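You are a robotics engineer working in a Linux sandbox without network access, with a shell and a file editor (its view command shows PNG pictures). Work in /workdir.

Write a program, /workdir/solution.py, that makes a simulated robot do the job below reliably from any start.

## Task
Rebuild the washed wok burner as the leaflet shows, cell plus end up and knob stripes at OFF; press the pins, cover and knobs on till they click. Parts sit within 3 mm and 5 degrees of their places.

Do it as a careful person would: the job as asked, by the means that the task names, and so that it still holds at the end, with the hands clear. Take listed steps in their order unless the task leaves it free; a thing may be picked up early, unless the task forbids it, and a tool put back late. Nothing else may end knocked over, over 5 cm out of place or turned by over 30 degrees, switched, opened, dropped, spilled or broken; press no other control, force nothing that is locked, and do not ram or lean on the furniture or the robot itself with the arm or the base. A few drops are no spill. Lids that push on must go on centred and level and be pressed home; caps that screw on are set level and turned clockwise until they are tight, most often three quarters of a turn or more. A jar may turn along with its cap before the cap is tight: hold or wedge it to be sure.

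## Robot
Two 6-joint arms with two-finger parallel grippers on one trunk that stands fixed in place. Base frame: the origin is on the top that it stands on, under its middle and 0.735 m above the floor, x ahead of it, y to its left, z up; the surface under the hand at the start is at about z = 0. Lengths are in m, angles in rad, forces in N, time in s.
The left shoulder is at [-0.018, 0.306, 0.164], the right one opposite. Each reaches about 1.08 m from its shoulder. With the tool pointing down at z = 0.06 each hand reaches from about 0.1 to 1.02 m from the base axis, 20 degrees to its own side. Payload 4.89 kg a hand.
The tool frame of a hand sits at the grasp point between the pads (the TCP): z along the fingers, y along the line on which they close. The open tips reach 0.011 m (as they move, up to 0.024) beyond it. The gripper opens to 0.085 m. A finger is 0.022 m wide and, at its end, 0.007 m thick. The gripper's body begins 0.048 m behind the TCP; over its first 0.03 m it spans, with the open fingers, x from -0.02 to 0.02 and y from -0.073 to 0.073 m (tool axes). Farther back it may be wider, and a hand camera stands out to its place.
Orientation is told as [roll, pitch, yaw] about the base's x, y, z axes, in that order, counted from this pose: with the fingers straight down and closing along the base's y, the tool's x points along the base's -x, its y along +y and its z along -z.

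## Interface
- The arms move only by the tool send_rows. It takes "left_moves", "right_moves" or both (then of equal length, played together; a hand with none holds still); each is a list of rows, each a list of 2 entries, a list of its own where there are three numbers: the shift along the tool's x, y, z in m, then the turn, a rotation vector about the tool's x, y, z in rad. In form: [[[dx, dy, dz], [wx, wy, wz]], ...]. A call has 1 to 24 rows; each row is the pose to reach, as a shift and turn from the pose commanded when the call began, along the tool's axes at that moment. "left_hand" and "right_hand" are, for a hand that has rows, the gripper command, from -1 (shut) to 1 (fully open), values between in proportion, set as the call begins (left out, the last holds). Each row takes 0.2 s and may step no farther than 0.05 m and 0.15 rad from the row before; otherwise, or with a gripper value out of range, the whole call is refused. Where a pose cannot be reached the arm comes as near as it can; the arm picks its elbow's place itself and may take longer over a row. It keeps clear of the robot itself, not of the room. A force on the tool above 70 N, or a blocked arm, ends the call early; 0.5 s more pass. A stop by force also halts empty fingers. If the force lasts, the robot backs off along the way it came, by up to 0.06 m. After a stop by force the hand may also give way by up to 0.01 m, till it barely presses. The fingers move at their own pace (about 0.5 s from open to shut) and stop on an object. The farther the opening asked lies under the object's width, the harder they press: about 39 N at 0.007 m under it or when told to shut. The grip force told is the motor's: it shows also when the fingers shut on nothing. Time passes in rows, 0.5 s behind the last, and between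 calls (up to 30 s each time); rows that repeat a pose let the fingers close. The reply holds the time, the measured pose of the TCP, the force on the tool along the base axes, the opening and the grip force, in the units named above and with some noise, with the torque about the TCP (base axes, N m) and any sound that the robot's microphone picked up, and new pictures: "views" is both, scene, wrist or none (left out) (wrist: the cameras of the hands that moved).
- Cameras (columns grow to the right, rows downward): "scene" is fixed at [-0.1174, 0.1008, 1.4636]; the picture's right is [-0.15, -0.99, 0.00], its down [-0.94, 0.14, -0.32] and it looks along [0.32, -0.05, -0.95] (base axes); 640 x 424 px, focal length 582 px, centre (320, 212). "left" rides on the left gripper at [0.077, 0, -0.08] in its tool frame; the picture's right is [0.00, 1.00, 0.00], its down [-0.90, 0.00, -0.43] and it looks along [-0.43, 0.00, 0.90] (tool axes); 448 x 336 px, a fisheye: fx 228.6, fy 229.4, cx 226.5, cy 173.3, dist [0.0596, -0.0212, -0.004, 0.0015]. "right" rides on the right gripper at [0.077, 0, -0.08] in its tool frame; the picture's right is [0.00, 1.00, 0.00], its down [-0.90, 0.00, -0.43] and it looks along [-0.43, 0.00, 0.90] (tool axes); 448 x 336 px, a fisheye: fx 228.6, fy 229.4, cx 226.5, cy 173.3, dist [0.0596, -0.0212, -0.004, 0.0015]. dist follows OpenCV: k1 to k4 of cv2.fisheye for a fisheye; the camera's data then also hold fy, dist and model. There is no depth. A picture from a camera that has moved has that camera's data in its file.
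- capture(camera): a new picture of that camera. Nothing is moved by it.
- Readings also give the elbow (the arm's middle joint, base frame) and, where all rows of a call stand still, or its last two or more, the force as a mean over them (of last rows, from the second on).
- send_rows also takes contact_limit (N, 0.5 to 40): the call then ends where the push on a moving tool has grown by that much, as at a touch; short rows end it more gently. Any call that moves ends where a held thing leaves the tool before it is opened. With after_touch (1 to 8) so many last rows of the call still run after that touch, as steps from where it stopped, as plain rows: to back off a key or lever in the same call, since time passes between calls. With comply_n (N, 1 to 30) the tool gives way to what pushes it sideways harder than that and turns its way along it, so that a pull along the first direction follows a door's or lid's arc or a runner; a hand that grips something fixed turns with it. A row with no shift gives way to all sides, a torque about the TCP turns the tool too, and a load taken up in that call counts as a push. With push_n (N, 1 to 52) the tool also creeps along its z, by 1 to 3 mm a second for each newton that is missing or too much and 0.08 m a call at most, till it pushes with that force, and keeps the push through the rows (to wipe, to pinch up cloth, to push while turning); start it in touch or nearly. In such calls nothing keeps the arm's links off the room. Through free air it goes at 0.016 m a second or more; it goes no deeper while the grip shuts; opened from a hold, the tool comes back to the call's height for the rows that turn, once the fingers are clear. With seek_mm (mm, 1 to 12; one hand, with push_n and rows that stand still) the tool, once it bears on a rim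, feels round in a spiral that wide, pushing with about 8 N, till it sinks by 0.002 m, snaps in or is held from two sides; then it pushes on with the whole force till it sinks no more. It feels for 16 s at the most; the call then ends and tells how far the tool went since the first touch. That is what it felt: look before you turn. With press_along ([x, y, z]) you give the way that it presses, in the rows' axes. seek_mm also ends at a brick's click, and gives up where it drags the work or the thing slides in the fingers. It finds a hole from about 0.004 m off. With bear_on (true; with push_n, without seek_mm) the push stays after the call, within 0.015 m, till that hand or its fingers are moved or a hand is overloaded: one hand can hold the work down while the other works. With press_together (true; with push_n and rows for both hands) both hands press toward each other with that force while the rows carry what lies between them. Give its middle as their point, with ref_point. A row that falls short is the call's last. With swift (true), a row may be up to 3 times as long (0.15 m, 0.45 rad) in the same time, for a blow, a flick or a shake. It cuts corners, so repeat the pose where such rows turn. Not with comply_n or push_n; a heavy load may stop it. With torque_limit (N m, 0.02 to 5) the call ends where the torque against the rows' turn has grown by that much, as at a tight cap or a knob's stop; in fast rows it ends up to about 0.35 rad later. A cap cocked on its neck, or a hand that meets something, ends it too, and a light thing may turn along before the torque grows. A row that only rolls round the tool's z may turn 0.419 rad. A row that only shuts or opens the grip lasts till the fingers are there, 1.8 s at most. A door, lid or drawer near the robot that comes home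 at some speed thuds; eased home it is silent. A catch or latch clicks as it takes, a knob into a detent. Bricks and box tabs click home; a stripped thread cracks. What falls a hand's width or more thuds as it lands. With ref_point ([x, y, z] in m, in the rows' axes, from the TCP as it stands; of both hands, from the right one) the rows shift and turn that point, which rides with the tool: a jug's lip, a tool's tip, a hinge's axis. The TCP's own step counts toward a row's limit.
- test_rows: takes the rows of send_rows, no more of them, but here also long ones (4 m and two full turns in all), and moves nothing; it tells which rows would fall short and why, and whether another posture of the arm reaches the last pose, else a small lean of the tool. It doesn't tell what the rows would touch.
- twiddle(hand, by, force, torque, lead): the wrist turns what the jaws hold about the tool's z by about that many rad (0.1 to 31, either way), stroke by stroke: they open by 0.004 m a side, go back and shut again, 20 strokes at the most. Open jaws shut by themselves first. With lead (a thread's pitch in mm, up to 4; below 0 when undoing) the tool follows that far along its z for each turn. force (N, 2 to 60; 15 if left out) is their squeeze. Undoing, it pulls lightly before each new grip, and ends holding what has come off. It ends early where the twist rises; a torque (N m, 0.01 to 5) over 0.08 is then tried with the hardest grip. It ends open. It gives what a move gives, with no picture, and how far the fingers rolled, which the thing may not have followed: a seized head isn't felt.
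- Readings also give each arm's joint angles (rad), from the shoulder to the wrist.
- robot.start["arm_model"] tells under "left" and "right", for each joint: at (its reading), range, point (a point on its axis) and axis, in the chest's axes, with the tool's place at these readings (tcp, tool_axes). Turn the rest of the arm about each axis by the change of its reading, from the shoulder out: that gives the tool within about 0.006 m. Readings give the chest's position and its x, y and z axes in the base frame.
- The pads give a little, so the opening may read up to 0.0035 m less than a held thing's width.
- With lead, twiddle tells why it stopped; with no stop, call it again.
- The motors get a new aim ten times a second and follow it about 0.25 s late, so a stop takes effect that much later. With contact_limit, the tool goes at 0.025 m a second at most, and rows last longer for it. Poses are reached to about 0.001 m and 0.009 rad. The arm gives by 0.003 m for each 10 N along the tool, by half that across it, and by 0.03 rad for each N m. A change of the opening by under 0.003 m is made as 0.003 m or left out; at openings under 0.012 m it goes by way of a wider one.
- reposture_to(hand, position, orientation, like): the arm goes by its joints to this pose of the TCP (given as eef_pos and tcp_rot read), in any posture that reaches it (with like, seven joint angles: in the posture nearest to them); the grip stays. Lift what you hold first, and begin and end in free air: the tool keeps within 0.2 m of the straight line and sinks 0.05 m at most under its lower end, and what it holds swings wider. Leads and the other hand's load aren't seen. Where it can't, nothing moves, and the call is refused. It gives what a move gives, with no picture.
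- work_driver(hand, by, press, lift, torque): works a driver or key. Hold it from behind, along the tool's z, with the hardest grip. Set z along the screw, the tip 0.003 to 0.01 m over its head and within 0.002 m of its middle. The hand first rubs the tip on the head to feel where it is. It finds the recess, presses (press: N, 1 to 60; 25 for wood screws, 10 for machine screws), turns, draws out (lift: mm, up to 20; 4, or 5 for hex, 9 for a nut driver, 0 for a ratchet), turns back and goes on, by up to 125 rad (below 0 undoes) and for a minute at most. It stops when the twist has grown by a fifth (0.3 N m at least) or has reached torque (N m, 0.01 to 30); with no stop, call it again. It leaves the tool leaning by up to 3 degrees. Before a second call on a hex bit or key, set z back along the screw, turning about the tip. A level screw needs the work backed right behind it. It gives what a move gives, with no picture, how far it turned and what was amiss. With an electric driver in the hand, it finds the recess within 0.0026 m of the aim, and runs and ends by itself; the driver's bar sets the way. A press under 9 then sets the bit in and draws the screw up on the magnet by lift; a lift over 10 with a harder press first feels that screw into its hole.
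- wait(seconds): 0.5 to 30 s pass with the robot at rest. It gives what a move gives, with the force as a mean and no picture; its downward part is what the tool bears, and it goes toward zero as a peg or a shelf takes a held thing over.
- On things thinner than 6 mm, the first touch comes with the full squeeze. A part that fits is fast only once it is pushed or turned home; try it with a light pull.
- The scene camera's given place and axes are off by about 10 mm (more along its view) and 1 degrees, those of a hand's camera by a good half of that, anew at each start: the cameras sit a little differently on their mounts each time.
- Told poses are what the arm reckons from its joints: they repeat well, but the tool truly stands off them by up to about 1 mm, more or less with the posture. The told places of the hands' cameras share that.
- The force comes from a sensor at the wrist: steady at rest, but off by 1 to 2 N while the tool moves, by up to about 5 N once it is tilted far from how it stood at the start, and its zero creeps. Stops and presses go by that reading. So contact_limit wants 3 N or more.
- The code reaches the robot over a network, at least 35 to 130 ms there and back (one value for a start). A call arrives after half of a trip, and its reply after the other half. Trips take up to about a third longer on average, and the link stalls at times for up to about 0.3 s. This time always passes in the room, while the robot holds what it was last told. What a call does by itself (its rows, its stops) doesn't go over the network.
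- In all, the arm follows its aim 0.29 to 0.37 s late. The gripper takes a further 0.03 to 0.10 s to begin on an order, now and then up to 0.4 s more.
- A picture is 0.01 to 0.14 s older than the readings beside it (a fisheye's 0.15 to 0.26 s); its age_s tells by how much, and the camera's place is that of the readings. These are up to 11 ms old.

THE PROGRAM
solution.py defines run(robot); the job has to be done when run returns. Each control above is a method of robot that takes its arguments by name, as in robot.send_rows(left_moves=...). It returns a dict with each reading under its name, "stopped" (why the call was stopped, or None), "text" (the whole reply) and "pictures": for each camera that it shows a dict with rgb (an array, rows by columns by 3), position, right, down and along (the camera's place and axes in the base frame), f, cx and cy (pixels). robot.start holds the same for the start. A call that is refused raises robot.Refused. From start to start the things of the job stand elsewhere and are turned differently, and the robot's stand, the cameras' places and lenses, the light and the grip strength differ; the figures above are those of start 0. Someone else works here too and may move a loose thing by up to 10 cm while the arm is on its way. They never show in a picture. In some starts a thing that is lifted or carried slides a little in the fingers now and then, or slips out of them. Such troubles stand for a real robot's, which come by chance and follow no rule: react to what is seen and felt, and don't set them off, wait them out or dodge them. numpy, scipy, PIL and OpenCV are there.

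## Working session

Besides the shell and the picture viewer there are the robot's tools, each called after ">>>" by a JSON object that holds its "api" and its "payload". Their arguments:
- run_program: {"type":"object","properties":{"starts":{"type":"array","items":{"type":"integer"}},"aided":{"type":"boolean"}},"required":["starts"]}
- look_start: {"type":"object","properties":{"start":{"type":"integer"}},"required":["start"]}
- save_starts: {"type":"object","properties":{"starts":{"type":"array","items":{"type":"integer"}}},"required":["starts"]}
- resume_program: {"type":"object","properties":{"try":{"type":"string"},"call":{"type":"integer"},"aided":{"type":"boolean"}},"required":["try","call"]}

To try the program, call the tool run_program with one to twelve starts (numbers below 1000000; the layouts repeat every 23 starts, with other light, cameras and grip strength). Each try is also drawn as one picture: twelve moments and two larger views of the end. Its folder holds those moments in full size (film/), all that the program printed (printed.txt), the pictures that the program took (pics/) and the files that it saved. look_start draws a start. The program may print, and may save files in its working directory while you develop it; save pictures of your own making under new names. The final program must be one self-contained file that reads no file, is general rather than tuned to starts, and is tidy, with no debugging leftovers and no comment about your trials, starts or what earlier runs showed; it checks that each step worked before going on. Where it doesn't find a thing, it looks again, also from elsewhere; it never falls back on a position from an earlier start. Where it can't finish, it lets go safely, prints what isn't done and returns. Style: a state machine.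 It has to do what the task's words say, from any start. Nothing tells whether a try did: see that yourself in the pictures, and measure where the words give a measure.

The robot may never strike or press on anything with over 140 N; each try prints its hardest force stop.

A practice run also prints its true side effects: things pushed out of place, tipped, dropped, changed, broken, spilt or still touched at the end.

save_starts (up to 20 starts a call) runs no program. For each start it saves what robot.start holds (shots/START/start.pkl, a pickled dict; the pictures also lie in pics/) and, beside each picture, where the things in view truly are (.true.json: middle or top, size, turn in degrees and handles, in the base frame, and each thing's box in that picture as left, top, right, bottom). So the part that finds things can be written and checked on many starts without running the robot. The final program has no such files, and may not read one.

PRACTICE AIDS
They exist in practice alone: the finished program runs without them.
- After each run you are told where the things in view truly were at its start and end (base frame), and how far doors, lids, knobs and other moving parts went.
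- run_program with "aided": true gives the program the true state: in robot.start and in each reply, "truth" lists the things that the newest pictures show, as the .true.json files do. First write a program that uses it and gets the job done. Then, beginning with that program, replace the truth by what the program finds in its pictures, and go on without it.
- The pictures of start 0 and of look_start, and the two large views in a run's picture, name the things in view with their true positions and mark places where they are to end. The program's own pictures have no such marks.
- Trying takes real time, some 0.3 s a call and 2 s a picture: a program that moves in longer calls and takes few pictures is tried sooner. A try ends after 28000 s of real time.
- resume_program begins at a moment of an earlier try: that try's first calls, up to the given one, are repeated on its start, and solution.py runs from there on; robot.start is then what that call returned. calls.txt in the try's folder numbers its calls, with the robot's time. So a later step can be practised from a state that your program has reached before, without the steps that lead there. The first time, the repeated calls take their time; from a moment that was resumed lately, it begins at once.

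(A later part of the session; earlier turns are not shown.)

```bash
cd /workdir && wc -l src/*
```

```text
  246 src/a_core.py
  143 src/b_motion.py
   86 src/c_models.py
  116 src/d_parts.py
  203 src/e_vision.py
  435 src/f_scene.py
  165 src/g_plan.py
  143 src/h_worker.py
  350 src/i_job.py
 1887 total
```

```bash
cd /workdir && cat src/a_core.py src/b_motion.py
```

```text
"""Rebuilds the wok burner as its leaflet shows.

A state machine finds the case and the parts with the hand cameras, then takes each part in the
leaflet's order: look, grip, measure it in the hand, seat it by force, let go, check.
"""
import copy
import itertools
import math
from dataclasses import dataclass

import cv2
import numpy as np
from scipy.ndimage import maximum_filter
from scipy.spatial.transform import Rotation

MM = 0.001
TURN = 2 * math.pi
UP = np.array([0.0, 0.0, 1.0])
HANDS = ('left', 'right')
OTHER = {'left': 'right', 'right': 'left'}


# ---------------------------------------------------------------- poses (4 x 4 matrices)

def shift(x=0.0, y=0.0, z=0.0):
    pose = np.eye(4)
    pose[:3, 3] = x, y, z
    return pose


def turn(axis, angle):
    """A turn about the x (0), y (1) or z (2) axis."""
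    i, j = (axis + 1) % 3, (axis + 2) % 3
    pose = np.eye(4)
    pose[i, i] = pose[j, j] = math.cos(angle)
    pose[j, i], pose[i, j] = math.sin(angle), -math.sin(angle)
    return pose


def twist(vector):
    """The pose for a shift (first three numbers) and a rotation vector (last three)."""
    pose = shift(*vector[:3])
    pose[:3, :3] = cv2.Rodrigues(np.array(vector[3:6], float))[0]
    return pose


def between(a, b):
    """Shift and rotation vector that lead from pose a to pose b, in the axes of a."""
    step = inverse(a) @ b
    return step[:3, 3], Rotation.from_matrix(step[:3, :3]).as_rotvec()


def inverse(pose):
    result = np.eye(4)
    result[:3, :3] = pose[:3, :3].T
    result[:3, 3] = -pose[:3, :3].T @ pose[:3, 3]
    return result


def carry(pose, points):
    return np.asarray(points, float) @ pose[:3, :3].T + pose[:3, 3]


def norm(vectors):
    vectors = np.asarray(vectors, float)
    return np.sqrt(np.einsum('...i,...i', vectors, vectors))


def unit(vectors):
    return vectors / (norm(vectors)[..., None] + 1e-12)


def heading(pose):
    return math.atan2(pose[1, 0], pose[0, 0])


def tilt(pose):
    return math.acos(np.clip(pose[2, 2], -1, 1))


def wrap(angle):
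    return (angle + math.pi) % TURN - math.pi


DOWN = turn(1, math.pi)


# ---------------------------------------------------------------- kinematics

BASE = np.array([0.06, 0.42, 0.164])
UPPER, FORE, WRIST, SIDE, HAND = 0.425, 0.392, 0.100, 0.134, 0.242
MIRROR = {'left': np.eye(4), 'right': np.diag([1.0, -1.0, 1.0, 1.0])}
JOINT_LOW = np.array([-2.9, -1.6, 0.33, -1.1, 0.35, -2.98])
JOINT_HIGH = np.array([2.9, 1.9, 2.82, 4.7, 2.8, 2.98])


def link_frames(hand, q):
    """Frames of the shoulder, the upper arm, the forearm, the wrist and the tool."""
    shoulder = MIRROR[hand] @ shift(*BASE) @ turn(2, -q[0])
    upper = shoulder @ turn(1, q[1])
    fore = upper @ shift(z=UPPER) @ turn(1, q[2])
    wrist = fore @ shift(z=FORE) @ turn(1, -q[3])
    tool = (wrist @ shift(WRIST, -SIDE) @ turn(0, q[4] - math.pi / 2) @ turn(2, q[5])
            @ DOWN @ shift(z=HAND) @ MIRROR[hand])
    return shoulder, upper, fore, wrist, tool


def tool_pose(hand, q):
    return link_frames(hand, q)[-1]


def wrist_ahead(q):
    """How far the wrist is ahead of the shoulder's axis; near zero the arm may flip over."""
    return UPPER * math.sin(q[1]) + FORE * math.sin(q[1] + q[2]) + WRIST * math.cos(q[1] + q[2] - q[3])


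def joints_for(hand, pose):
    """The elbow-up joint angles for a tool pose, or None where it is out of reach."""
    pose = MIRROR[hand] @ pose @ MIRROR[hand]
    x, y, z = pose[:3, 3] - pose[:3, 2] * HAND - BASE
    radius = math.hypot(x, y)
    if radius < SIDE + 0.02:
        return None
    pan = -math.atan2(y, x) - math.asin(SIDE / radius)
    local = turn(2, pan) @ pose @ DOWN
    pitch = math.atan2(local[0, 2], local[2, 2])
    ahead = math.sqrt(radius ** 2 - SIDE ** 2) - WRIST * math.cos(pitch)
    z += WRIST * math.sin(pitch)
    cosine = (ahead ** 2 + z ** 2 - UPPER ** 2 - FORE ** 2) / (2 * UPPER * FORE)
    if abs(cosine) >= 1:
        return None
    elbow = math.acos(cosine)
    lift = math.atan2(ahead, z) - math.atan2(FORE * math.sin(elbow), UPPER + FORE * cosine)
    q = np.array([pan, lift, elbow, lift + elbow - pitch,
                  math.acos(np.clip(local[1, 2], -1, 1)), math.atan2(local[1, 0], local[1, 1])])
    return q if np.all((q > JOINT_LOW) & (q < JOINT_HIGH)) else None


# ---------------------------------------------------------------- the robot's body as balls

def balls(a, b, radius, count):
    return [[*point, radius] for point in np.linspace(a, b, count)]


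ARM_BALLS = [np.array(link) * MM for link in (
    balls((0, 0, -100), (0, 0, 20), 62, 4),
    balls((0, -38, 0), (0, -158, 0), 61, 4) + balls((0, -138, 50), (0, -138, 400), 52, 9),
    balls((0, -27, 0), (0, -147, 0), 57, 4) + balls((0, -7, 60), (0, -7, 390), 42, 9),
    balls((0, 13, 0), (0, -127, 0), 42, 5) + balls((20, -134, 0), (110, -134, 0), 42, 3))]
ARM_ROOT, ARM_WRIST, ARM_END = 17, 30, 38
PALM_BALLS = np.array(
    balls((0, 0, -262), (0, 0, -170), 42, 4) + balls((0, 0, -145), (0, 0, -115), 39, 2)
    + balls((0, -25, -68), (0, 25, -68), 22, 3) + balls((-42, -8, -93), (-42, 8, -93), 16, 2)
    + balls((-42, 0, -108), (50, 0, -108), 17, 2) + balls((72, 0, -98), (84, 0, -97), 19, 2)) * MM
TRUNK_BALLS = np.array(
    balls((0, 0, 0), (0, 0, 0), 52, 1) + balls((0, 0, 40), (0, 0, 70), 35, 2)
    + balls((-60, 0, 95), (68, 0, 95), 31, 6) + balls((-15, 0, 130), (-100, 0, 800), 35, 18)
    + balls((-100, -50, 850), (-100, 50, 850), 100, 2)) * MM


def fingertip(width):
    """How far the fingertips reach beyond the TCP at this opening."""
    return 0.0248 - 2.5 * (width - 0.012) ** 2


def finger_balls(width):
    side, tip = width / 2 / MM, fingertip(width) / MM
    finger = [ball for x in (-8, 0, 8) for ball in
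              balls((x, side + 3.5, tip - 3.5), (x, side + 3.5, tip - 34), 3.5, 5)
              + balls((x, side + 9, tip - 10), (x, side + 9, tip - 34), 3.7, 4)]
    for x in (-7, 7):
        finger += balls((x, side + 10, tip - 46), (x, side + 20, tip - 54), 12, 2)
        finger += balls((x, side + 22, tip - 62), (x, 40 + side / 3, -68), 14, 2)
        finger += balls((x * 1.6, side + 4, tip - 49), (x * 1.6, 9 + side / 3, -50), 9, 2)
    finger = np.array(finger) * MM
    return np.vstack([finger, finger * [1, -1, 1, 1]])


def placed(pose, some_balls):
    return np.column_stack([carry(pose, some_balls[:, :3]), some_balls[:, 3]])


def body_balls(hand, q, tool_balls):
    return np.vstack([placed(frame, link) for frame, link
                      in zip(link_frames(hand, q), ARM_BALLS + [tool_balls])])


def ball_gap(a, b):
    squares = (a[:, :3] ** 2).sum(1)[:, None] + (b[:, :3] ** 2).sum(1) - 2 * a[:, :3] @ b[:, :3].T
    return (np.sqrt(np.maximum(squares, 0)) - a[:, 3:] - b[:, 3]).min()


# ---------------------------------------------------------------- things as boxes and tubes

def box(low, high):
    """A solid: its pose, its half sizes and, for a tube, the middle radius of its wall."""
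    low, high = np.array(low) * MM, np.array(high) * MM
    return shift(*(low + high) / 2), (high - low) / 2, -1.0


def tube(inner, outer, bottom, top, x=0, y=0):
    wall = (outer - inner) / 2 if inner else outer
    return (shift(x * MM, y * MM, (bottom + top) / 2 * MM),
            np.array([wall, wall, (top - bottom) / 2]) * MM, (outer - wall) * MM)


def moved(pose, solids):
    return [(pose @ place, half, middle) for place, half, middle in solids]


class Solids:
    """Answers distance and line-of-sight questions for many solids at once."""

    def __init__(self, solids):
        places, halves, self.middle = (np.array(column) for column in zip(*solids))
        self.axes = np.ascontiguousarray(places[:, :3, :3].T)
        self.offset = np.einsum('sij,si->js', places[:, :3, :3], places[:, :3, 3])[:, None]
        self.half, self.round = halves.T[:, None], self.middle >= 0

    def local(self, points):
        """The points in each solid's frame, by axis, point and solid."""
        return points @ self.axes - self.offset

    def distance(self, points):
        x, y, z = np.abs(self.local(points))
        x, y = np.where(self.round, np.abs(np.sqrt(x * x + y * y) - self.middle), x), np.where(self.round, -1, y)
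        over = np.array([x, y, z]) - self.half
        return (np.sqrt((np.maximum(over, 0) ** 2).sum(0)) + np.minimum(over.max(0), 0)).min(1)

    def gap(self, some_balls):
        return (self.distance(some_balls[:, :3]) - some_balls[:, 3]).min()

    def hide(self, points, eye):
        """Which of the points can't be seen from the eye."""
        start = self.local(points).astype(np.float32)
        ray = self.local(eye[None]).astype(np.float32) - start + 1e-9
        half = np.copysign(np.float32(self.half - 0.3 * MM), ray)
        near, far = (-half - start) / ray, (half - start) / ray
        enter = np.maximum(np.where(self.round, near[2], near.max(0)), 0)
        leave = np.minimum(np.where(self.round, far[2], far.min(0)), 1)
        start, ray = start[:2], ray[:2]
        closest = np.clip(-(start * ray).sum(0) / (ray * ray).sum(0), enter, leave)
        least, first, last = (np.sqrt(((start + ray * t) ** 2).sum(0)) for t in (closest, enter, leave))
        wall = self.half[0] - 0.3 * MM
        in_wall = (least < self.middle + wall) & (np.maximum(first, last) > self.middle - wall)
        return ((enter < leave) & (in_wall | ~self.round)).any(1)


# ---------------------------------------------------------------- moving the arms

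OPEN = 0.085
OWN_GAP = 0.034
WALL_GAP = 0.01
TRAVEL_GAP = 0.02
NO_BALLS = np.zeros((0, 4))
PARKED = np.array([0, -0.45, 1.1, 0.65, TURN / 4, 0])


class Trouble(Exception):
    """A step did not work out; the state machine decides what to try next."""


class Arms:
    """Plans and runs the arms' moves and keeps their latest readings."""

    def __init__(self, robot):
        self.robot = robot
        self.reply = robot.start
        self.load = {hand: NO_BALLS for hand in HANDS}
        self.random = np.random.default_rng(0)
        self.clicked = False

    def pose(self, hand):
        pose = shift(*self.reply[hand + '_eef_pos'])
        pose[:3, :3] = Rotation.from_euler('xyz', self.reply[hand + '_tcp_rot']).as_matrix()
        return pose @ DOWN

    def joints(self, hand):
        return np.delete(np.array(self.reply[hand + '_joint angles']), 2)

    def parked(self, hand):
        return np.abs(self.joints(hand) - PARKED).max() < 0.05

    def width(self, hand):
        return self.reply[hand + '_width']

    def force(self, hand):  # dev
        return np.array(self.reply[hand + '_wrist_force'])  # dev
  # dev
    def tool_balls(self, hand, width=None):
        fingers = finger_balls(self.width(hand) if width is None else width)
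        return np.vstack([PALM_BALLS, fingers, self.load[hand]])

    def gauge(self, hand, things, walls, other_joints):
        """A function that gives the gap to the things, and the gap to spare to the walls and the robot itself.

        It takes joint angles, the tool's balls and more of them that may come near the things.
        """
        things, walls, other = Solids(things), Solids(walls), OTHER[hand]
        others = np.vstack([body_balls(other, other_joints, self.tool_balls(other)), TRUNK_BALLS - [0, 0, 0, 0.006]])

        def gaps(q, tool_balls, exempt=NO_BALLS):
            body = body_balls(hand, q, np.vstack([tool_balls, exempt]))
            own = min(ball_gap(body[ARM_WRIST:], body[:ARM_ROOT]), ball_gap(body[4:], others))
            spare = min(own - OWN_GAP, walls.gap(body[4:]) - WALL_GAP, wrist_ahead(q) - 0.115)
            return things.gap(body[8:len(body) - len(exempt)]), spare
        return gaps

    def route(self, hand, start, goal, gaps):
        """Joint waypoints from the start to the goal that keep clear, or None."""
        least = np.minimum(np.minimum(gaps(start), gaps(goal)) - 0.004, [TRAVEL_GAP, 0])

        def clear(path):
            steps = spread(path, 0.04)
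            return all(np.all(gaps(q) >= least) for q in steps[::5] + steps)

        def raised(q, height):
            return joints_for(hand, shift(z=height) @ tool_pose(hand, q))

        if clear([start, goal]):
            return [start, goal]
        tops = [tool_pose(hand, q)[2, 3] for q in (start, goal)]
        for height in (0, 0.04, 0.1, 0.2):
            path = [start, raised(start, max(tops) + height - tops[0]),
                    raised(goal, max(tops) + height - tops[1]), goal]
            if all(q is not None for q in path) and clear(path):
                return path
        for attempt in range(300):
            vias = [start + (goal - start) * share + self.detour(0.2 + attempt / 400)
                    for share in ((0.5,), (0.1, 0.9))[attempt % 2]]
            path = [start, *np.clip(vias, JOINT_LOW, JOINT_HIGH), goal]
            if clear(path):
                return path
        return None

    def detour(self, size):
        """A random change of the joints that keeps the tool's lean."""
        pan, lift, elbow = self.random.normal(0, size, 3)
        return np.array([pan, lift, elbow, lift + elbow, 0, 0])

    def rows(self, hand, poses):
        here = self.pose(hand)
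        return [[part.tolist() for part in between(here, pose)] for pose in poses]

    def send(self, hand, poses, width=None, **options):
        """Runs the poses as rows and tells why they were stopped, if they were."""
        if width is not None:
            options[hand + '_hand'] = float(np.clip(2 * width / OPEN - 1, -1, 1))
        for first in range(0, len(poses), 24):
            options[hand + '_moves'] = self.rows(hand, poses[first:first + 24])
            try:
                self.reply = self.robot.send_rows(**options)
            except self.robot.Refused as refusal:
                raise Trouble(f'a move was refused: {refusal}') from refusal
            self.clicked |= 'snap' in self.reply['text']
            if self.reply['stopped']:
                return self.reply['stopped']
            if 'out of reach' in self.reply['text']:
                return 'out of reach'
        return None

    def line(self, hand, goal, step=0.04, rest=1, **options):
        """Moves the tool straight to a pose."""
        here = self.pose(hand)
        move, spin = between(here, goal)
        count = max(1, math.ceil(max(norm(move) / step, norm(spin) / 0.13)))
        poses = [here @ twist(np.r_[move, spin] * i / count) for i in range(1, count + 1)]
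        return self.send(hand, poses + [goal] * rest, **options)

    def grip(self, hand, width, rest=3):
        return self.send(hand, [self.pose(hand)] * rest, width=width)

    def follow(self, hand, path, rest=2, **options):
        """Moves the arm along joint waypoints, setting off and arriving gently."""
        offset = self.pose(hand) @ inverse(tool_pose(hand, path[0]))
        fine = [offset @ tool_pose(hand, q) for q in spread(path, 0.008)]
        steps = [between(a, b) for a, b in zip(fine, fine[1:])]
        way = np.cumsum([0] + [max(norm(move) / 0.04, norm(spin) / 0.13) for move, spin in steps])
        marks = np.linspace(0.35, way[-1] - 0.3, math.ceil(way[-1] + 0.35)) if way[-1] > 0.7 else []
        poses = [fine[i] for i in np.searchsorted(way, marks)]
        return self.send(hand, poses + [fine[-1]] * (rest + 1), **options)


def spread(path, step):
    """The joint path with points no farther apart than the step."""
    points = [path[0]]
    for a, b in zip(path, path[1:]):
        points += list(np.linspace(a, b, math.ceil(np.abs(b - a).max() / step) + 1)[1:])
    return points
```

```bash
cd /workdir && cat src/c_models.py src/d_parts.py src/g_plan.py
```

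```text
# ---------------------------------------------------------------- edge models (sizes in mm)
# An edge sample is five vectors: its place, its direction, the normals of its two faces and,
# in the fifth, whether it shows when both faces are turned to the eye.

def edge_samples(points, tangents, first, second, sharp):
    vectors = np.broadcast_arrays(np.asarray(points) * MM, tangents, first, second, float(sharp))
    return np.stack(vectors, -2).reshape(-1, 5, 3)


def straight(a, b, first, second, step=4):
    a, b = np.array(a, float), np.array(b, float)
    count = int(np.clip(norm(b - a) / step, 2, 24))
    points = a + (b - a) * ((np.arange(count) + 0.5) / count)[:, None]
    return edge_samples(points, unit(b - a), np.array(first), np.array(second), True)


def turned(profile, x=0, y=0):
    """Edges of a round body; the (radius, height) profile runs with the material on its left."""
    profile = np.array(profile, float)
    steps = np.diff(profile, axis=0)
    normals = unit(steps[:, ::-1] * [1, -1])

    def around(pairs, angles):
        radius, height = np.reshape(pairs, (-1, 2)).T[:, :, None]
        return np.stack(np.broadcast_arrays(radius * np.cos(angles), radius * np.sin(angles), height), -1)

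    edges = []
    for corner, first, second in zip(profile[1:], normals, normals[1:]):
        angles = np.linspace(0, TURN, int(np.clip(corner[0] * 2, 10, 90)), endpoint=False)
        edges.append(edge_samples(around(corner, angles) + [x, y, 0], around((1, 0), angles + TURN / 4),
                                  around(first, angles), around(second, angles), first @ second < 0.8))
    angles = np.linspace(0, TURN, 48, endpoint=False)
    for corner, step, normal in zip(profile, steps, normals):
        if normal[0] > 0.3:
            count = math.ceil(norm(step) / 3.5)
            points = corner + step * ((np.arange(count) + 0.5) / count)[:, None]
            edges.append(edge_samples(around(points, angles) + [x, y, 0], around(unit(step), angles),
                                      around(normal, angles - TURN / 96),
                                      around(normal, angles + TURN / 96), False))
    return np.vstack(edges)


def slab(outline, near, far):
    """Edges of a plate between two values of y; its (x, z) outline runs anticlockwise."""
    corners = np.insert(np.array(outline, float), 1, 0, axis=1)
    following = np.roll(corners, -1, 0)
    normals = unit((following - corners)[:, ::-1] * [1, 0, -1])
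    across = np.array([0.0, 1.0, 0.0])
    edges = []
    for a, b, normal, before in zip(corners, following, normals, np.roll(normals, 1, 0)):
        edges += [straight(a + across * near, b + across * near, normal, -across),
                  straight(a + across * far, b + across * far, normal, across),
                  straight(a + across * near, a + across * far, normal, before)]
    return np.vstack(edges)


def block(low, high):
    (x0, y0, z0), (x1, y1, z1) = low, high
    return slab([(x0, z0), (x1, z0), (x1, z1), (x0, z1)], y0, y1)


def edges_moved(pose, edges):
    result = edges.copy()
    result[:, :4] = edges[:, :4] @ pose[:3, :3].T
    result[:, 0] += pose[:3, 3]
    return result


class Model:
    """The shape of a thing: edges to match in pictures and solids to keep clear of."""

    def __init__(self, edges, solids):
        self.edges, self.solids = np.vstack(edges), solids
        self.bulk = Solids(solids)
        low, high = self.edges[:, 0].min(0), self.edges[:, 0].max(0)
        self.middle, self.size = (low + high) / 2, norm(high - low) / 2

    def outline(self, eye):
        """The edges seen from an eye given in the thing's frame, and which of them are contours."""
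        sight = eye - self.edges[:, 0]
        first, second = ((self.edges[:, face] * sight).sum(1) > 0 for face in (2, 3))
        shown = np.flatnonzero((first != second) | (first & (self.edges[:, 4, 0] > 0)))
        shown = shown[~self.bulk.hide(self.edges[shown, 0], eye)]
        return self.edges[shown, 0], self.edges[shown, 1], (first != second)[shown]


# ---------------------------------------------------------------- the things of the job (mm)
# The case's frame stands on the table under the brass post, with x from the knobs to the burner.

DECK = 70.5
SOCKETS = ((-19, 58.6), (-19, -58.6))
SPINDLES = ((-157, -15), (-157, -92))
WELL = (-152, 98)
SLOTS = [turn(2, k * TURN / 5) for k in range(5)]
RACK = [(0, 48 * k) for k in range(-2, 3)]
HOLDERS = ((-86, 100), (-86, 50))
STANDS = ((-176, 100), (-176, 28))


def case_model():
    corners = [(125, 135, DECK), (-195, 135, DECK), (-195, -135, DECK), (125, -135, DECK)]
    edges = [straight(a, b, UP, unit(np.cross(np.subtract(b, a), UP)))
             for a, b in zip(corners, corners[1:] + corners[:1])]
    edges += [turned([(119, DECK), (118, DECK), (118, 100), (108, 100), (108, 99)]),
              turned([(13, DECK), (12, DECK), (12, 98.5), (0, 98.5)]),
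              turned([(22, DECK), (20.8, DECK), (20.8, 71.4), (17.2, 71.4), (17.2, 71)], *WELL)]
    solids = [box((-195, -135, 0), (125, 135, DECK)), tube(108, 118, DECK, 100), tube(0, 12, DECK, 98.5)]
    for place in SOCKETS:
        edges.append(turned([(9, DECK), (7.5, DECK), (7.5, 82), (3.6, 82), (3.6, 81.9)], *place))
        solids.append(tube(0, 7.5, DECK, 82, *place))
    for place in SPINDLES:
        edges.append(turned([(13, DECK), (12, DECK), (12, 78), (3.9, 78), (3.9, 95.4), (0, 95.4)], *place))
        solids += [tube(0, 12, DECK, 78, *place), tube(0, 3.9, DECK, 95.4, *place)]
    for slot, side in itertools.product(SLOTS, (-1, 1)):
        y, inward = 3.5 * side, (0, -side, 0)
        edges.append(edges_moved(slot, np.vstack([
            straight((109, y, 100), (117, y, 100), UP, inward, 2),
            straight((108, y, 91), (108, y, 99), (-1, 0, 0), inward, 2),
            straight((118, y, 91), (118, y, 99), (1, 0, 0), inward, 2)])))
    return Model(edges, solids)


def mat_model():
    blocks = [((-214, -135, 0), (66, 135, 8))] + [((x - 4, -114, 8), (x + 4, 114, 22)) for x in (1.5, 30.5)]
    edges = [block(*corners) for corners in blocks]
    edges += [turned([(9, 8), (8.4, 8), (8.4, 22), (3.4, 22), (3.4, 21.9)], *place) for place in HOLDERS]
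    solids = [box(*corners) for corners in blocks] + [tube(0, 8.4, 8, 22, *place) for place in HOLDERS]
    return Model(edges, solids + [tube(0, 20, 8, 15, *place) for place in STANDS])


def leaflet_model():
    corners = [(0, 205, 5), (0, -205, 5), (150, -205, 265), (150, 205, 265)]
    front = unit(np.array([-260.0, 0, 150]))
    edges = [straight(a, b, front, -front) for a, b in zip(corners, corners[1:] + corners[:1])]
    return Model(edges, moved(turn(1, math.pi / 6), [box((-2, -215, -20), (120, 215, 310))]))


CASE, MAT, LEAFLET = case_model(), mat_model(), leaflet_model()
PIN = Model([turned([(0, 0), (2.5, 0), (2.5, 11), (5.8, 11), (5.8, 32.5), (4, 37), (1.2, 37), (1.2, 42.7), (0, 43)])],
            [tube(0, 2.4, 0, 11), tube(0, 5.8, 11, 32.5), tube(0, 4, 32.5, 37), tube(0, 1.1, 37, 42.7)])
PAN = Model([turned([(72.3, 0), (106, 0), (106, 3), (76.4, 3), (76.4, 20), (72.3, 20), (72.3, 0), (73, 0)])],
            [tube(72.3, 106, 0, 3), tube(72.3, 76.4, 0, 20)])
HEAD = Model([turned([(13, 0), (49.8, 0), (49.8, 22), (34.5, 22), (34.5, 25), (31, 25), (31, 22), (17.3, 22),
                      (17.3, 44), (13, 44), (13, 0), (14, 0)])],
             [tube(13, 49.8, 0, 22), tube(31, 34.5, 22, 25), tube(13, 17.3, 22, 44)])
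RING = Model([turned([(36.2, 0), (51.8, 0), (51.8, 16), (36.2, 16), (36.2, 0), (37, 0)])], [tube(36.2, 51.8, 0, 16)])
BURNER = Model([turned([(0, 0), (12, 0), (12, 8), (19.9, 8), (19.9, 18.8), (14, 21), (0, 22)])],
               [tube(0, 12, 0, 8), tube(0, 19.9, 8, 19), tube(0, 13, 19, 21)])
ARM = Model([slab([(-35.6, 45.6), (-16.3, 37.6), (-8.2, 11.3), (13.8, 11.3), (13.8, 24), (24.8, 24), (24.8, 11.3),
                   (36, 11.3), (36, 64), (25, 68.2), (-35.6, 52)], -3, 3)],
            [box((-8, -3, 11.3), (13.8, 3, 24)), box((24.8, -3, 11.3), (36, 3, 64)), box((-12, -3, 24), (36, 3, 58)),
             box((-35.6, -3, 45.6), (-12, 3, 52)), box((12, -3, 58), (34, 3, 64.5))])
CELL = Model([turned([(0, 0), (16.4, 0), (16.4, 58.7), (15.6, 59.5), (4.6, 59.5), (4.6, 61), (0, 61)]),
              turned([(16.4, 42.5), (16.4, 42.6), (16.3, 42.6)])], [tube(0, 16.2, 0, 59.5)])
COVER = Model([turned([(0, 0), (21.3, 0), (21.3, 18.3), (15, 20.2), (0, 21)])], [tube(0, 21.3, 0, 18.5)])
BEZEL = Model([turned([(12.7, 0), (23.8, 0), (23.8, 9), (12.7, 9), (12.7, 0), (13, 0)])], [tube(12.7, 23.8, 0, 9)])
STRIPE = Model([straight((2, y, 24.4), (16.5, y, 24.4), UP, UP, 0.7) for y in (-1.75, 1.75)], [tube(0, 17, 0, 24)])
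KNOB = Model([turned([(0, 0), (18.8, 0), (18.8, 22), (17, 24.2), (0, 24.2)]), STRIPE.edges],
             [tube(0, 18.7, 0, 22), tube(0, 17, 22, 24)])


def seats(places, height):
    return [shift(x * MM, y * MM, height * MM) for x, y in places]


@dataclass(eq=False)
class Kind:
    """What the program knows of one kind of part; lengths in mm."""
    name: str
    model: Model
    colour: str           # what it looks like in the slice at the height below
    level: float
    seats: list           # where it belongs, in the case's frame
    entry: float          # how far it goes in from the first place where it can catch
    thickness: float      # between the pads
    band: tuple           # from which height to which the pads may hold it
    wall: float = 0       # how far from its axis the pads hold it
    round: bool = True
    lying: float = 0      # the height of the slice that shows it when it has toppled
    press: float = 0      # the push in N that clicks it home
    proud: float = 2.5    # how high over its seat it may come to rest when it is in
    homes: tuple = ()     # where the mat has a place for it, in the mat's frame


MIDDLE = [(0, 0)]
KINDS = [
    Kind('drip pan', PAN, 'blue', 2, seats(MIDDLE, 70), 30, 4.6, (5, 20), wall=74.3),
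    Kind('white spark pin', PIN, 'white', 22, seats(SOCKETS[:1], 71.5), 10.5, 12, (21, 33),
         lying=5.8, press=25, proud=8.6),
    Kind('copper flame sensor', PIN, 'copper', 22, seats(SOCKETS[1:], 71.5), 10.5, 12, (21, 33),
         lying=5.8, press=25, proud=8.6),
    Kind('burner head', HEAD, None, 22, seats(MIDDLE, 70), 28.5, 35, (28, 44)),
    Kind('flame ring', RING, 'brass', 16, seats(MIDDLE, 92), 4, 17, (5, 16), wall=43.3),
    Kind('centre burner', BURNER, 'brass', 18.8, seats(MIDDLE, 106), 8, 40, (9, 19)),
    Kind('support arm', ARM, 'dark', 38, [slot @ shift(94.2 * MM, 0, 62.4 * MM) for slot in SLOTS],
         26.5, 6, (42, 64), wall=17, round=False, lying=6, homes=seats(RACK, 0)),
    Kind('cell', CELL, 'red', 14, seats([WELL], 28), 43.5, 33, (48, 59), lying=16.4),
    Kind('cell cover', COVER, 'dark', 18.3, seats([WELL], 75.5), 14, 43, (7, 18), press=25, proud=4.5),
    Kind('bezel', BEZEL, None, 9, seats(SPINDLES, DECK), 8, 48, (1.5, 9), homes=seats(STANDS, 15)),
    Kind('knob', KNOB, 'dark', 22, seats(SPINDLES, 79), 16.5, 38, (8, 24), round=False, press=25, proud=4.5)]


# ---------------------------------------------------------------- choosing where to look from

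CAMERA = shift(0.077, 0, -0.08) @ turn(1, -0.445) @ turn(2, TURN / 4)


def seconds(a, b):
    """About how long the tool takes from one pose to another."""
    move, spin = between(a, b)
    return max(norm(move) / 0.2, norm(spin) / 0.65)


def viewpoint(target, yaw, lean, distance):
    """The tool pose that has the target in the clear part of the picture, above the fingers."""
    return shift(*target) @ turn(2, yaw) @ turn(1, -lean) @ DOWN @ shift(*-carry(CAMERA, [0, -0.15 * distance, distance]))


def in_sight(camera, points, hiders, robot_balls):
    """Which points a camera at this pose would show."""
    eye = camera[:3, 3]
    x, y, z = carry(inverse(camera), points).T
    seen = (np.abs(x) < 1.1 * z) & (np.abs(y) < 0.72 * z)
    rays, centres = points[seen] - eye, robot_balls[:, :3] - eye
    outside = norm(centres) > robot_balls[:, 3] + 0.01
    centres, radii = centres[outside], robot_balls[outside, 3] + 0.004
    along = unit(rays) @ centres.T
    blocked = (along > 0) & (along < norm(rays)[:, None]) & (norm(centres) ** 2 - along ** 2 < radii ** 2)
    seen[seen] = ~blocked.any(1)
    if seen.any():
        seen[seen] = ~hiders.hide(points[seen], eye)
    return seen


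class Curiosity:
    """How much a further picture would tell about some points, after the views so far."""

    def __init__(self, points, near, views, hiders, slope=0.0):
        self.points, self.near, self.hiders, self.slope = points, near, hiders, slope
        self.past = []
        for view in views:
            seen = view.sees(points)[1]
            if seen.any():
                seen[seen] = ~hiders.hide(points[seen], view.eye)
                self.past.append((self.clarity(view.eye) * seen, unit(view.eye - points)))

    def clarity(self, eye):
        sight = eye - self.points
        slope = np.arccos(unit(sight)[:, 2])
        return ramp(-norm(sight), -1.5 * self.near, -self.near) * ramp(slope, self.slope - 0.6, self.slope)

    def left(self, eye=None):
        """For each point, the share that is still unknown, as seen from an eye or from anywhere."""
        share = np.ones(len(self.points))
        for clarity, sight in self.past:
            alike = 0 if eye is None else ramp((unit(eye - self.points) * sight).sum(1), 0.6, 0.98)
            share *= 1 - clarity * (0.65 + 0.33 * alike)
        return share

    def gain(self, camera, robot_balls):
        eye = camera[:3, 3]
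        return (self.left(eye) * self.clarity(eye)) @ in_sight(camera, self.points, self.hiders, robot_balls)


# ---------------------------------------------------------------- choosing a grip

HOVER = 0.055
RELEASE = 0.008
PAD = 11
SPINS = [turn(2, k * TURN / 24) for k in range(24)]
LEANS = (0, 0.2, -0.2, 0.4, -0.4, 0.6, -0.6, 0.8, -0.8, 1.0, -1.0)


@dataclass
class Plan:
    hand: str
    hold: np.ndarray       # the tool's pose in the part's frame
    opening: float
    goal: np.ndarray       # where the part is to be put


def holds(kind):
    """The ways to hold a part, the surest first: cost, the tool's pose and the opening to come with.

    The pads' lowest corner lies near the foot of the band, and their tips cross the part's axis
    in their middle or toward one side.
    """
    low, high = kind.band
    centre = shift(kind.wall * MM, 0, 0) if kind.model is ARM else shift(0, kind.wall * MM, 0)
    lifts = (0, 3, -3) + ((-10,) if kind.model is PIN else ())
    found = []
    for lean, lift, aside, spare, flip in itertools.product(
            LEANS, lifts, (0, -5, 5), (22, 9), (0, TURN / 2) if kind.wall else (0,)):
        slant = abs(math.sin(lean))
        foot = low + lift + (PAD + aside) * slant
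        contact = min(high - foot, (PAD - aside) / (slant + 1e-9))
        if contact > 3.5 and (lean or not aside):
            hold = (centre @ shift(z=foot * MM) @ turn(2, flip) @ turn(1, lean) @ DOWN
                    @ shift(-aside * np.sign(lean) * MM, 0, -fingertip(kind.thickness * MM)))
            cost = 3 * abs(lean) + 0.2 * abs(lift) + 0.04 * (aside + 5) + 0.6 * (spare < 20) + 2 * ramp(-contact, -8, -3)
            found.append((cost, hold, (kind.thickness + spare) * MM))
    return sorted(found, key=lambda entry: entry[0])


def pinched(planned, reached):
    """The hold once the pads have shut: as reached, but with the part centred and square between them."""
    move, spin = between(planned, reached)
    return planned @ twist([move[0], 0, move[2], 0, spin[1], 0])


class Planner:
    """Finds a hand and a hold with which a part can be both taken and put."""

    def __init__(self, arms, scene, part):
        self.arms, self.part = arms, part
        self.solids = scene.things(part)
        self.gauges = {hand: arms.gauge(hand, self.solids, scene.walls(), PARKED) for hand in HANDS}

    def around(self, point):
        return Solids([solid for solid in self.solids if Solids([solid]).distance(point[None])[0] < 0.22])

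    def cost(self, hand, pose, nearby_solids, fingers):
        """How awkward it is to come down to this tool pose; infinite if it can't be done."""
        if pose[2, 2] > -0.4 or nearby_solids.gap(placed(pose, fingers)) < 0.8 * MM:
            return math.inf
        joints = [joints_for(hand, shift(z=height) @ pose) for height in (0, HOVER, HOVER + 0.04)]
        gaps = [nearby_solids.gap(placed(shift(z=height) @ pose, fingers)) for height in (0, 0.012, 0.03)]
        if min(gaps) < 0.8 * MM or any(q is None for q in joints):
            return math.inf
        gap, spare = np.min([self.gauges[hand](q, PALM_BALLS, fingers) for q in joints], 0)
        if gap < 0.005 or spare < 0.004:
            return math.inf
        q = joints[0]
        return (3 * ramp(-gaps[0], -0.006, 0) + 2 * ramp(-gaps[1], -0.012, 0) + 2 * ramp(-gap, -0.025, 0)
                + 2 * ramp(-spare, -0.03, 0) + 3 * ramp(-q[2], -0.9, -0.2) + 2 * ramp(abs(q[5]), 2.4, 3)
                + 3 * (1 + pose[2, 2]))

    def best(self, goal, chance=0.0):
        """The cheapest plan; chance blurs the costs so that a second try differs from the first."""
        part, kind = self.part, self.part.kind
        spins = SPINS[:1] if kind.model is ARM else SPINS
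        at_part, at_goal = self.around(part.middle), self.around(goal[:3, 3])
        closed = finger_balls(kind.thickness * MM)
        released = np.vstack([closed, finger_balls(kind.thickness * MM + RELEASE)])
        lowest, plan = math.inf, None
        for extra, hold, opening in holds(kind):
            opened = np.vstack([closed, finger_balls(opening)])
            for hand in HANDS if extra < lowest - 2 else ():
                takes = np.array([self.cost(hand, part.pose @ spin @ hold, at_part, opened) for spin in spins])
                if extra + takes.min() >= lowest:
                    continue
                puts = np.array([self.cost(hand, goal @ spin @ hold, at_goal, released) for spin in spins])
                rolls = [[0 if q is None else q[5] for q in (joints_for(hand, pose @ spin @ hold) for spin in spins)]
                         for pose in (part.pose, goal)]
                total = extra + takes[:, None] + puts + 0.3 * np.abs(np.subtract.outer(*rolls))
                total += 0.3 * np.abs(rolls[0] - self.arms.joints(hand)[5])[:, None] + self.arms.parked(hand)
                total += chance * self.arms.random.random(total.shape)
                if not kind.round:
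                    total[~np.eye(len(spins), dtype=bool)] = math.inf
                take, put = np.unravel_index(total.argmin(), total.shape)
                if total[take, put] < lowest:
                    lowest = total[take, put]
                    plan = Plan(hand, spins[take] @ hold, opening, goal @ spins[put] @ inverse(spins[take]))
        trace('plan', kind.name, plan and plan.hand, round(lowest, 2))  # dev
        return plan
```

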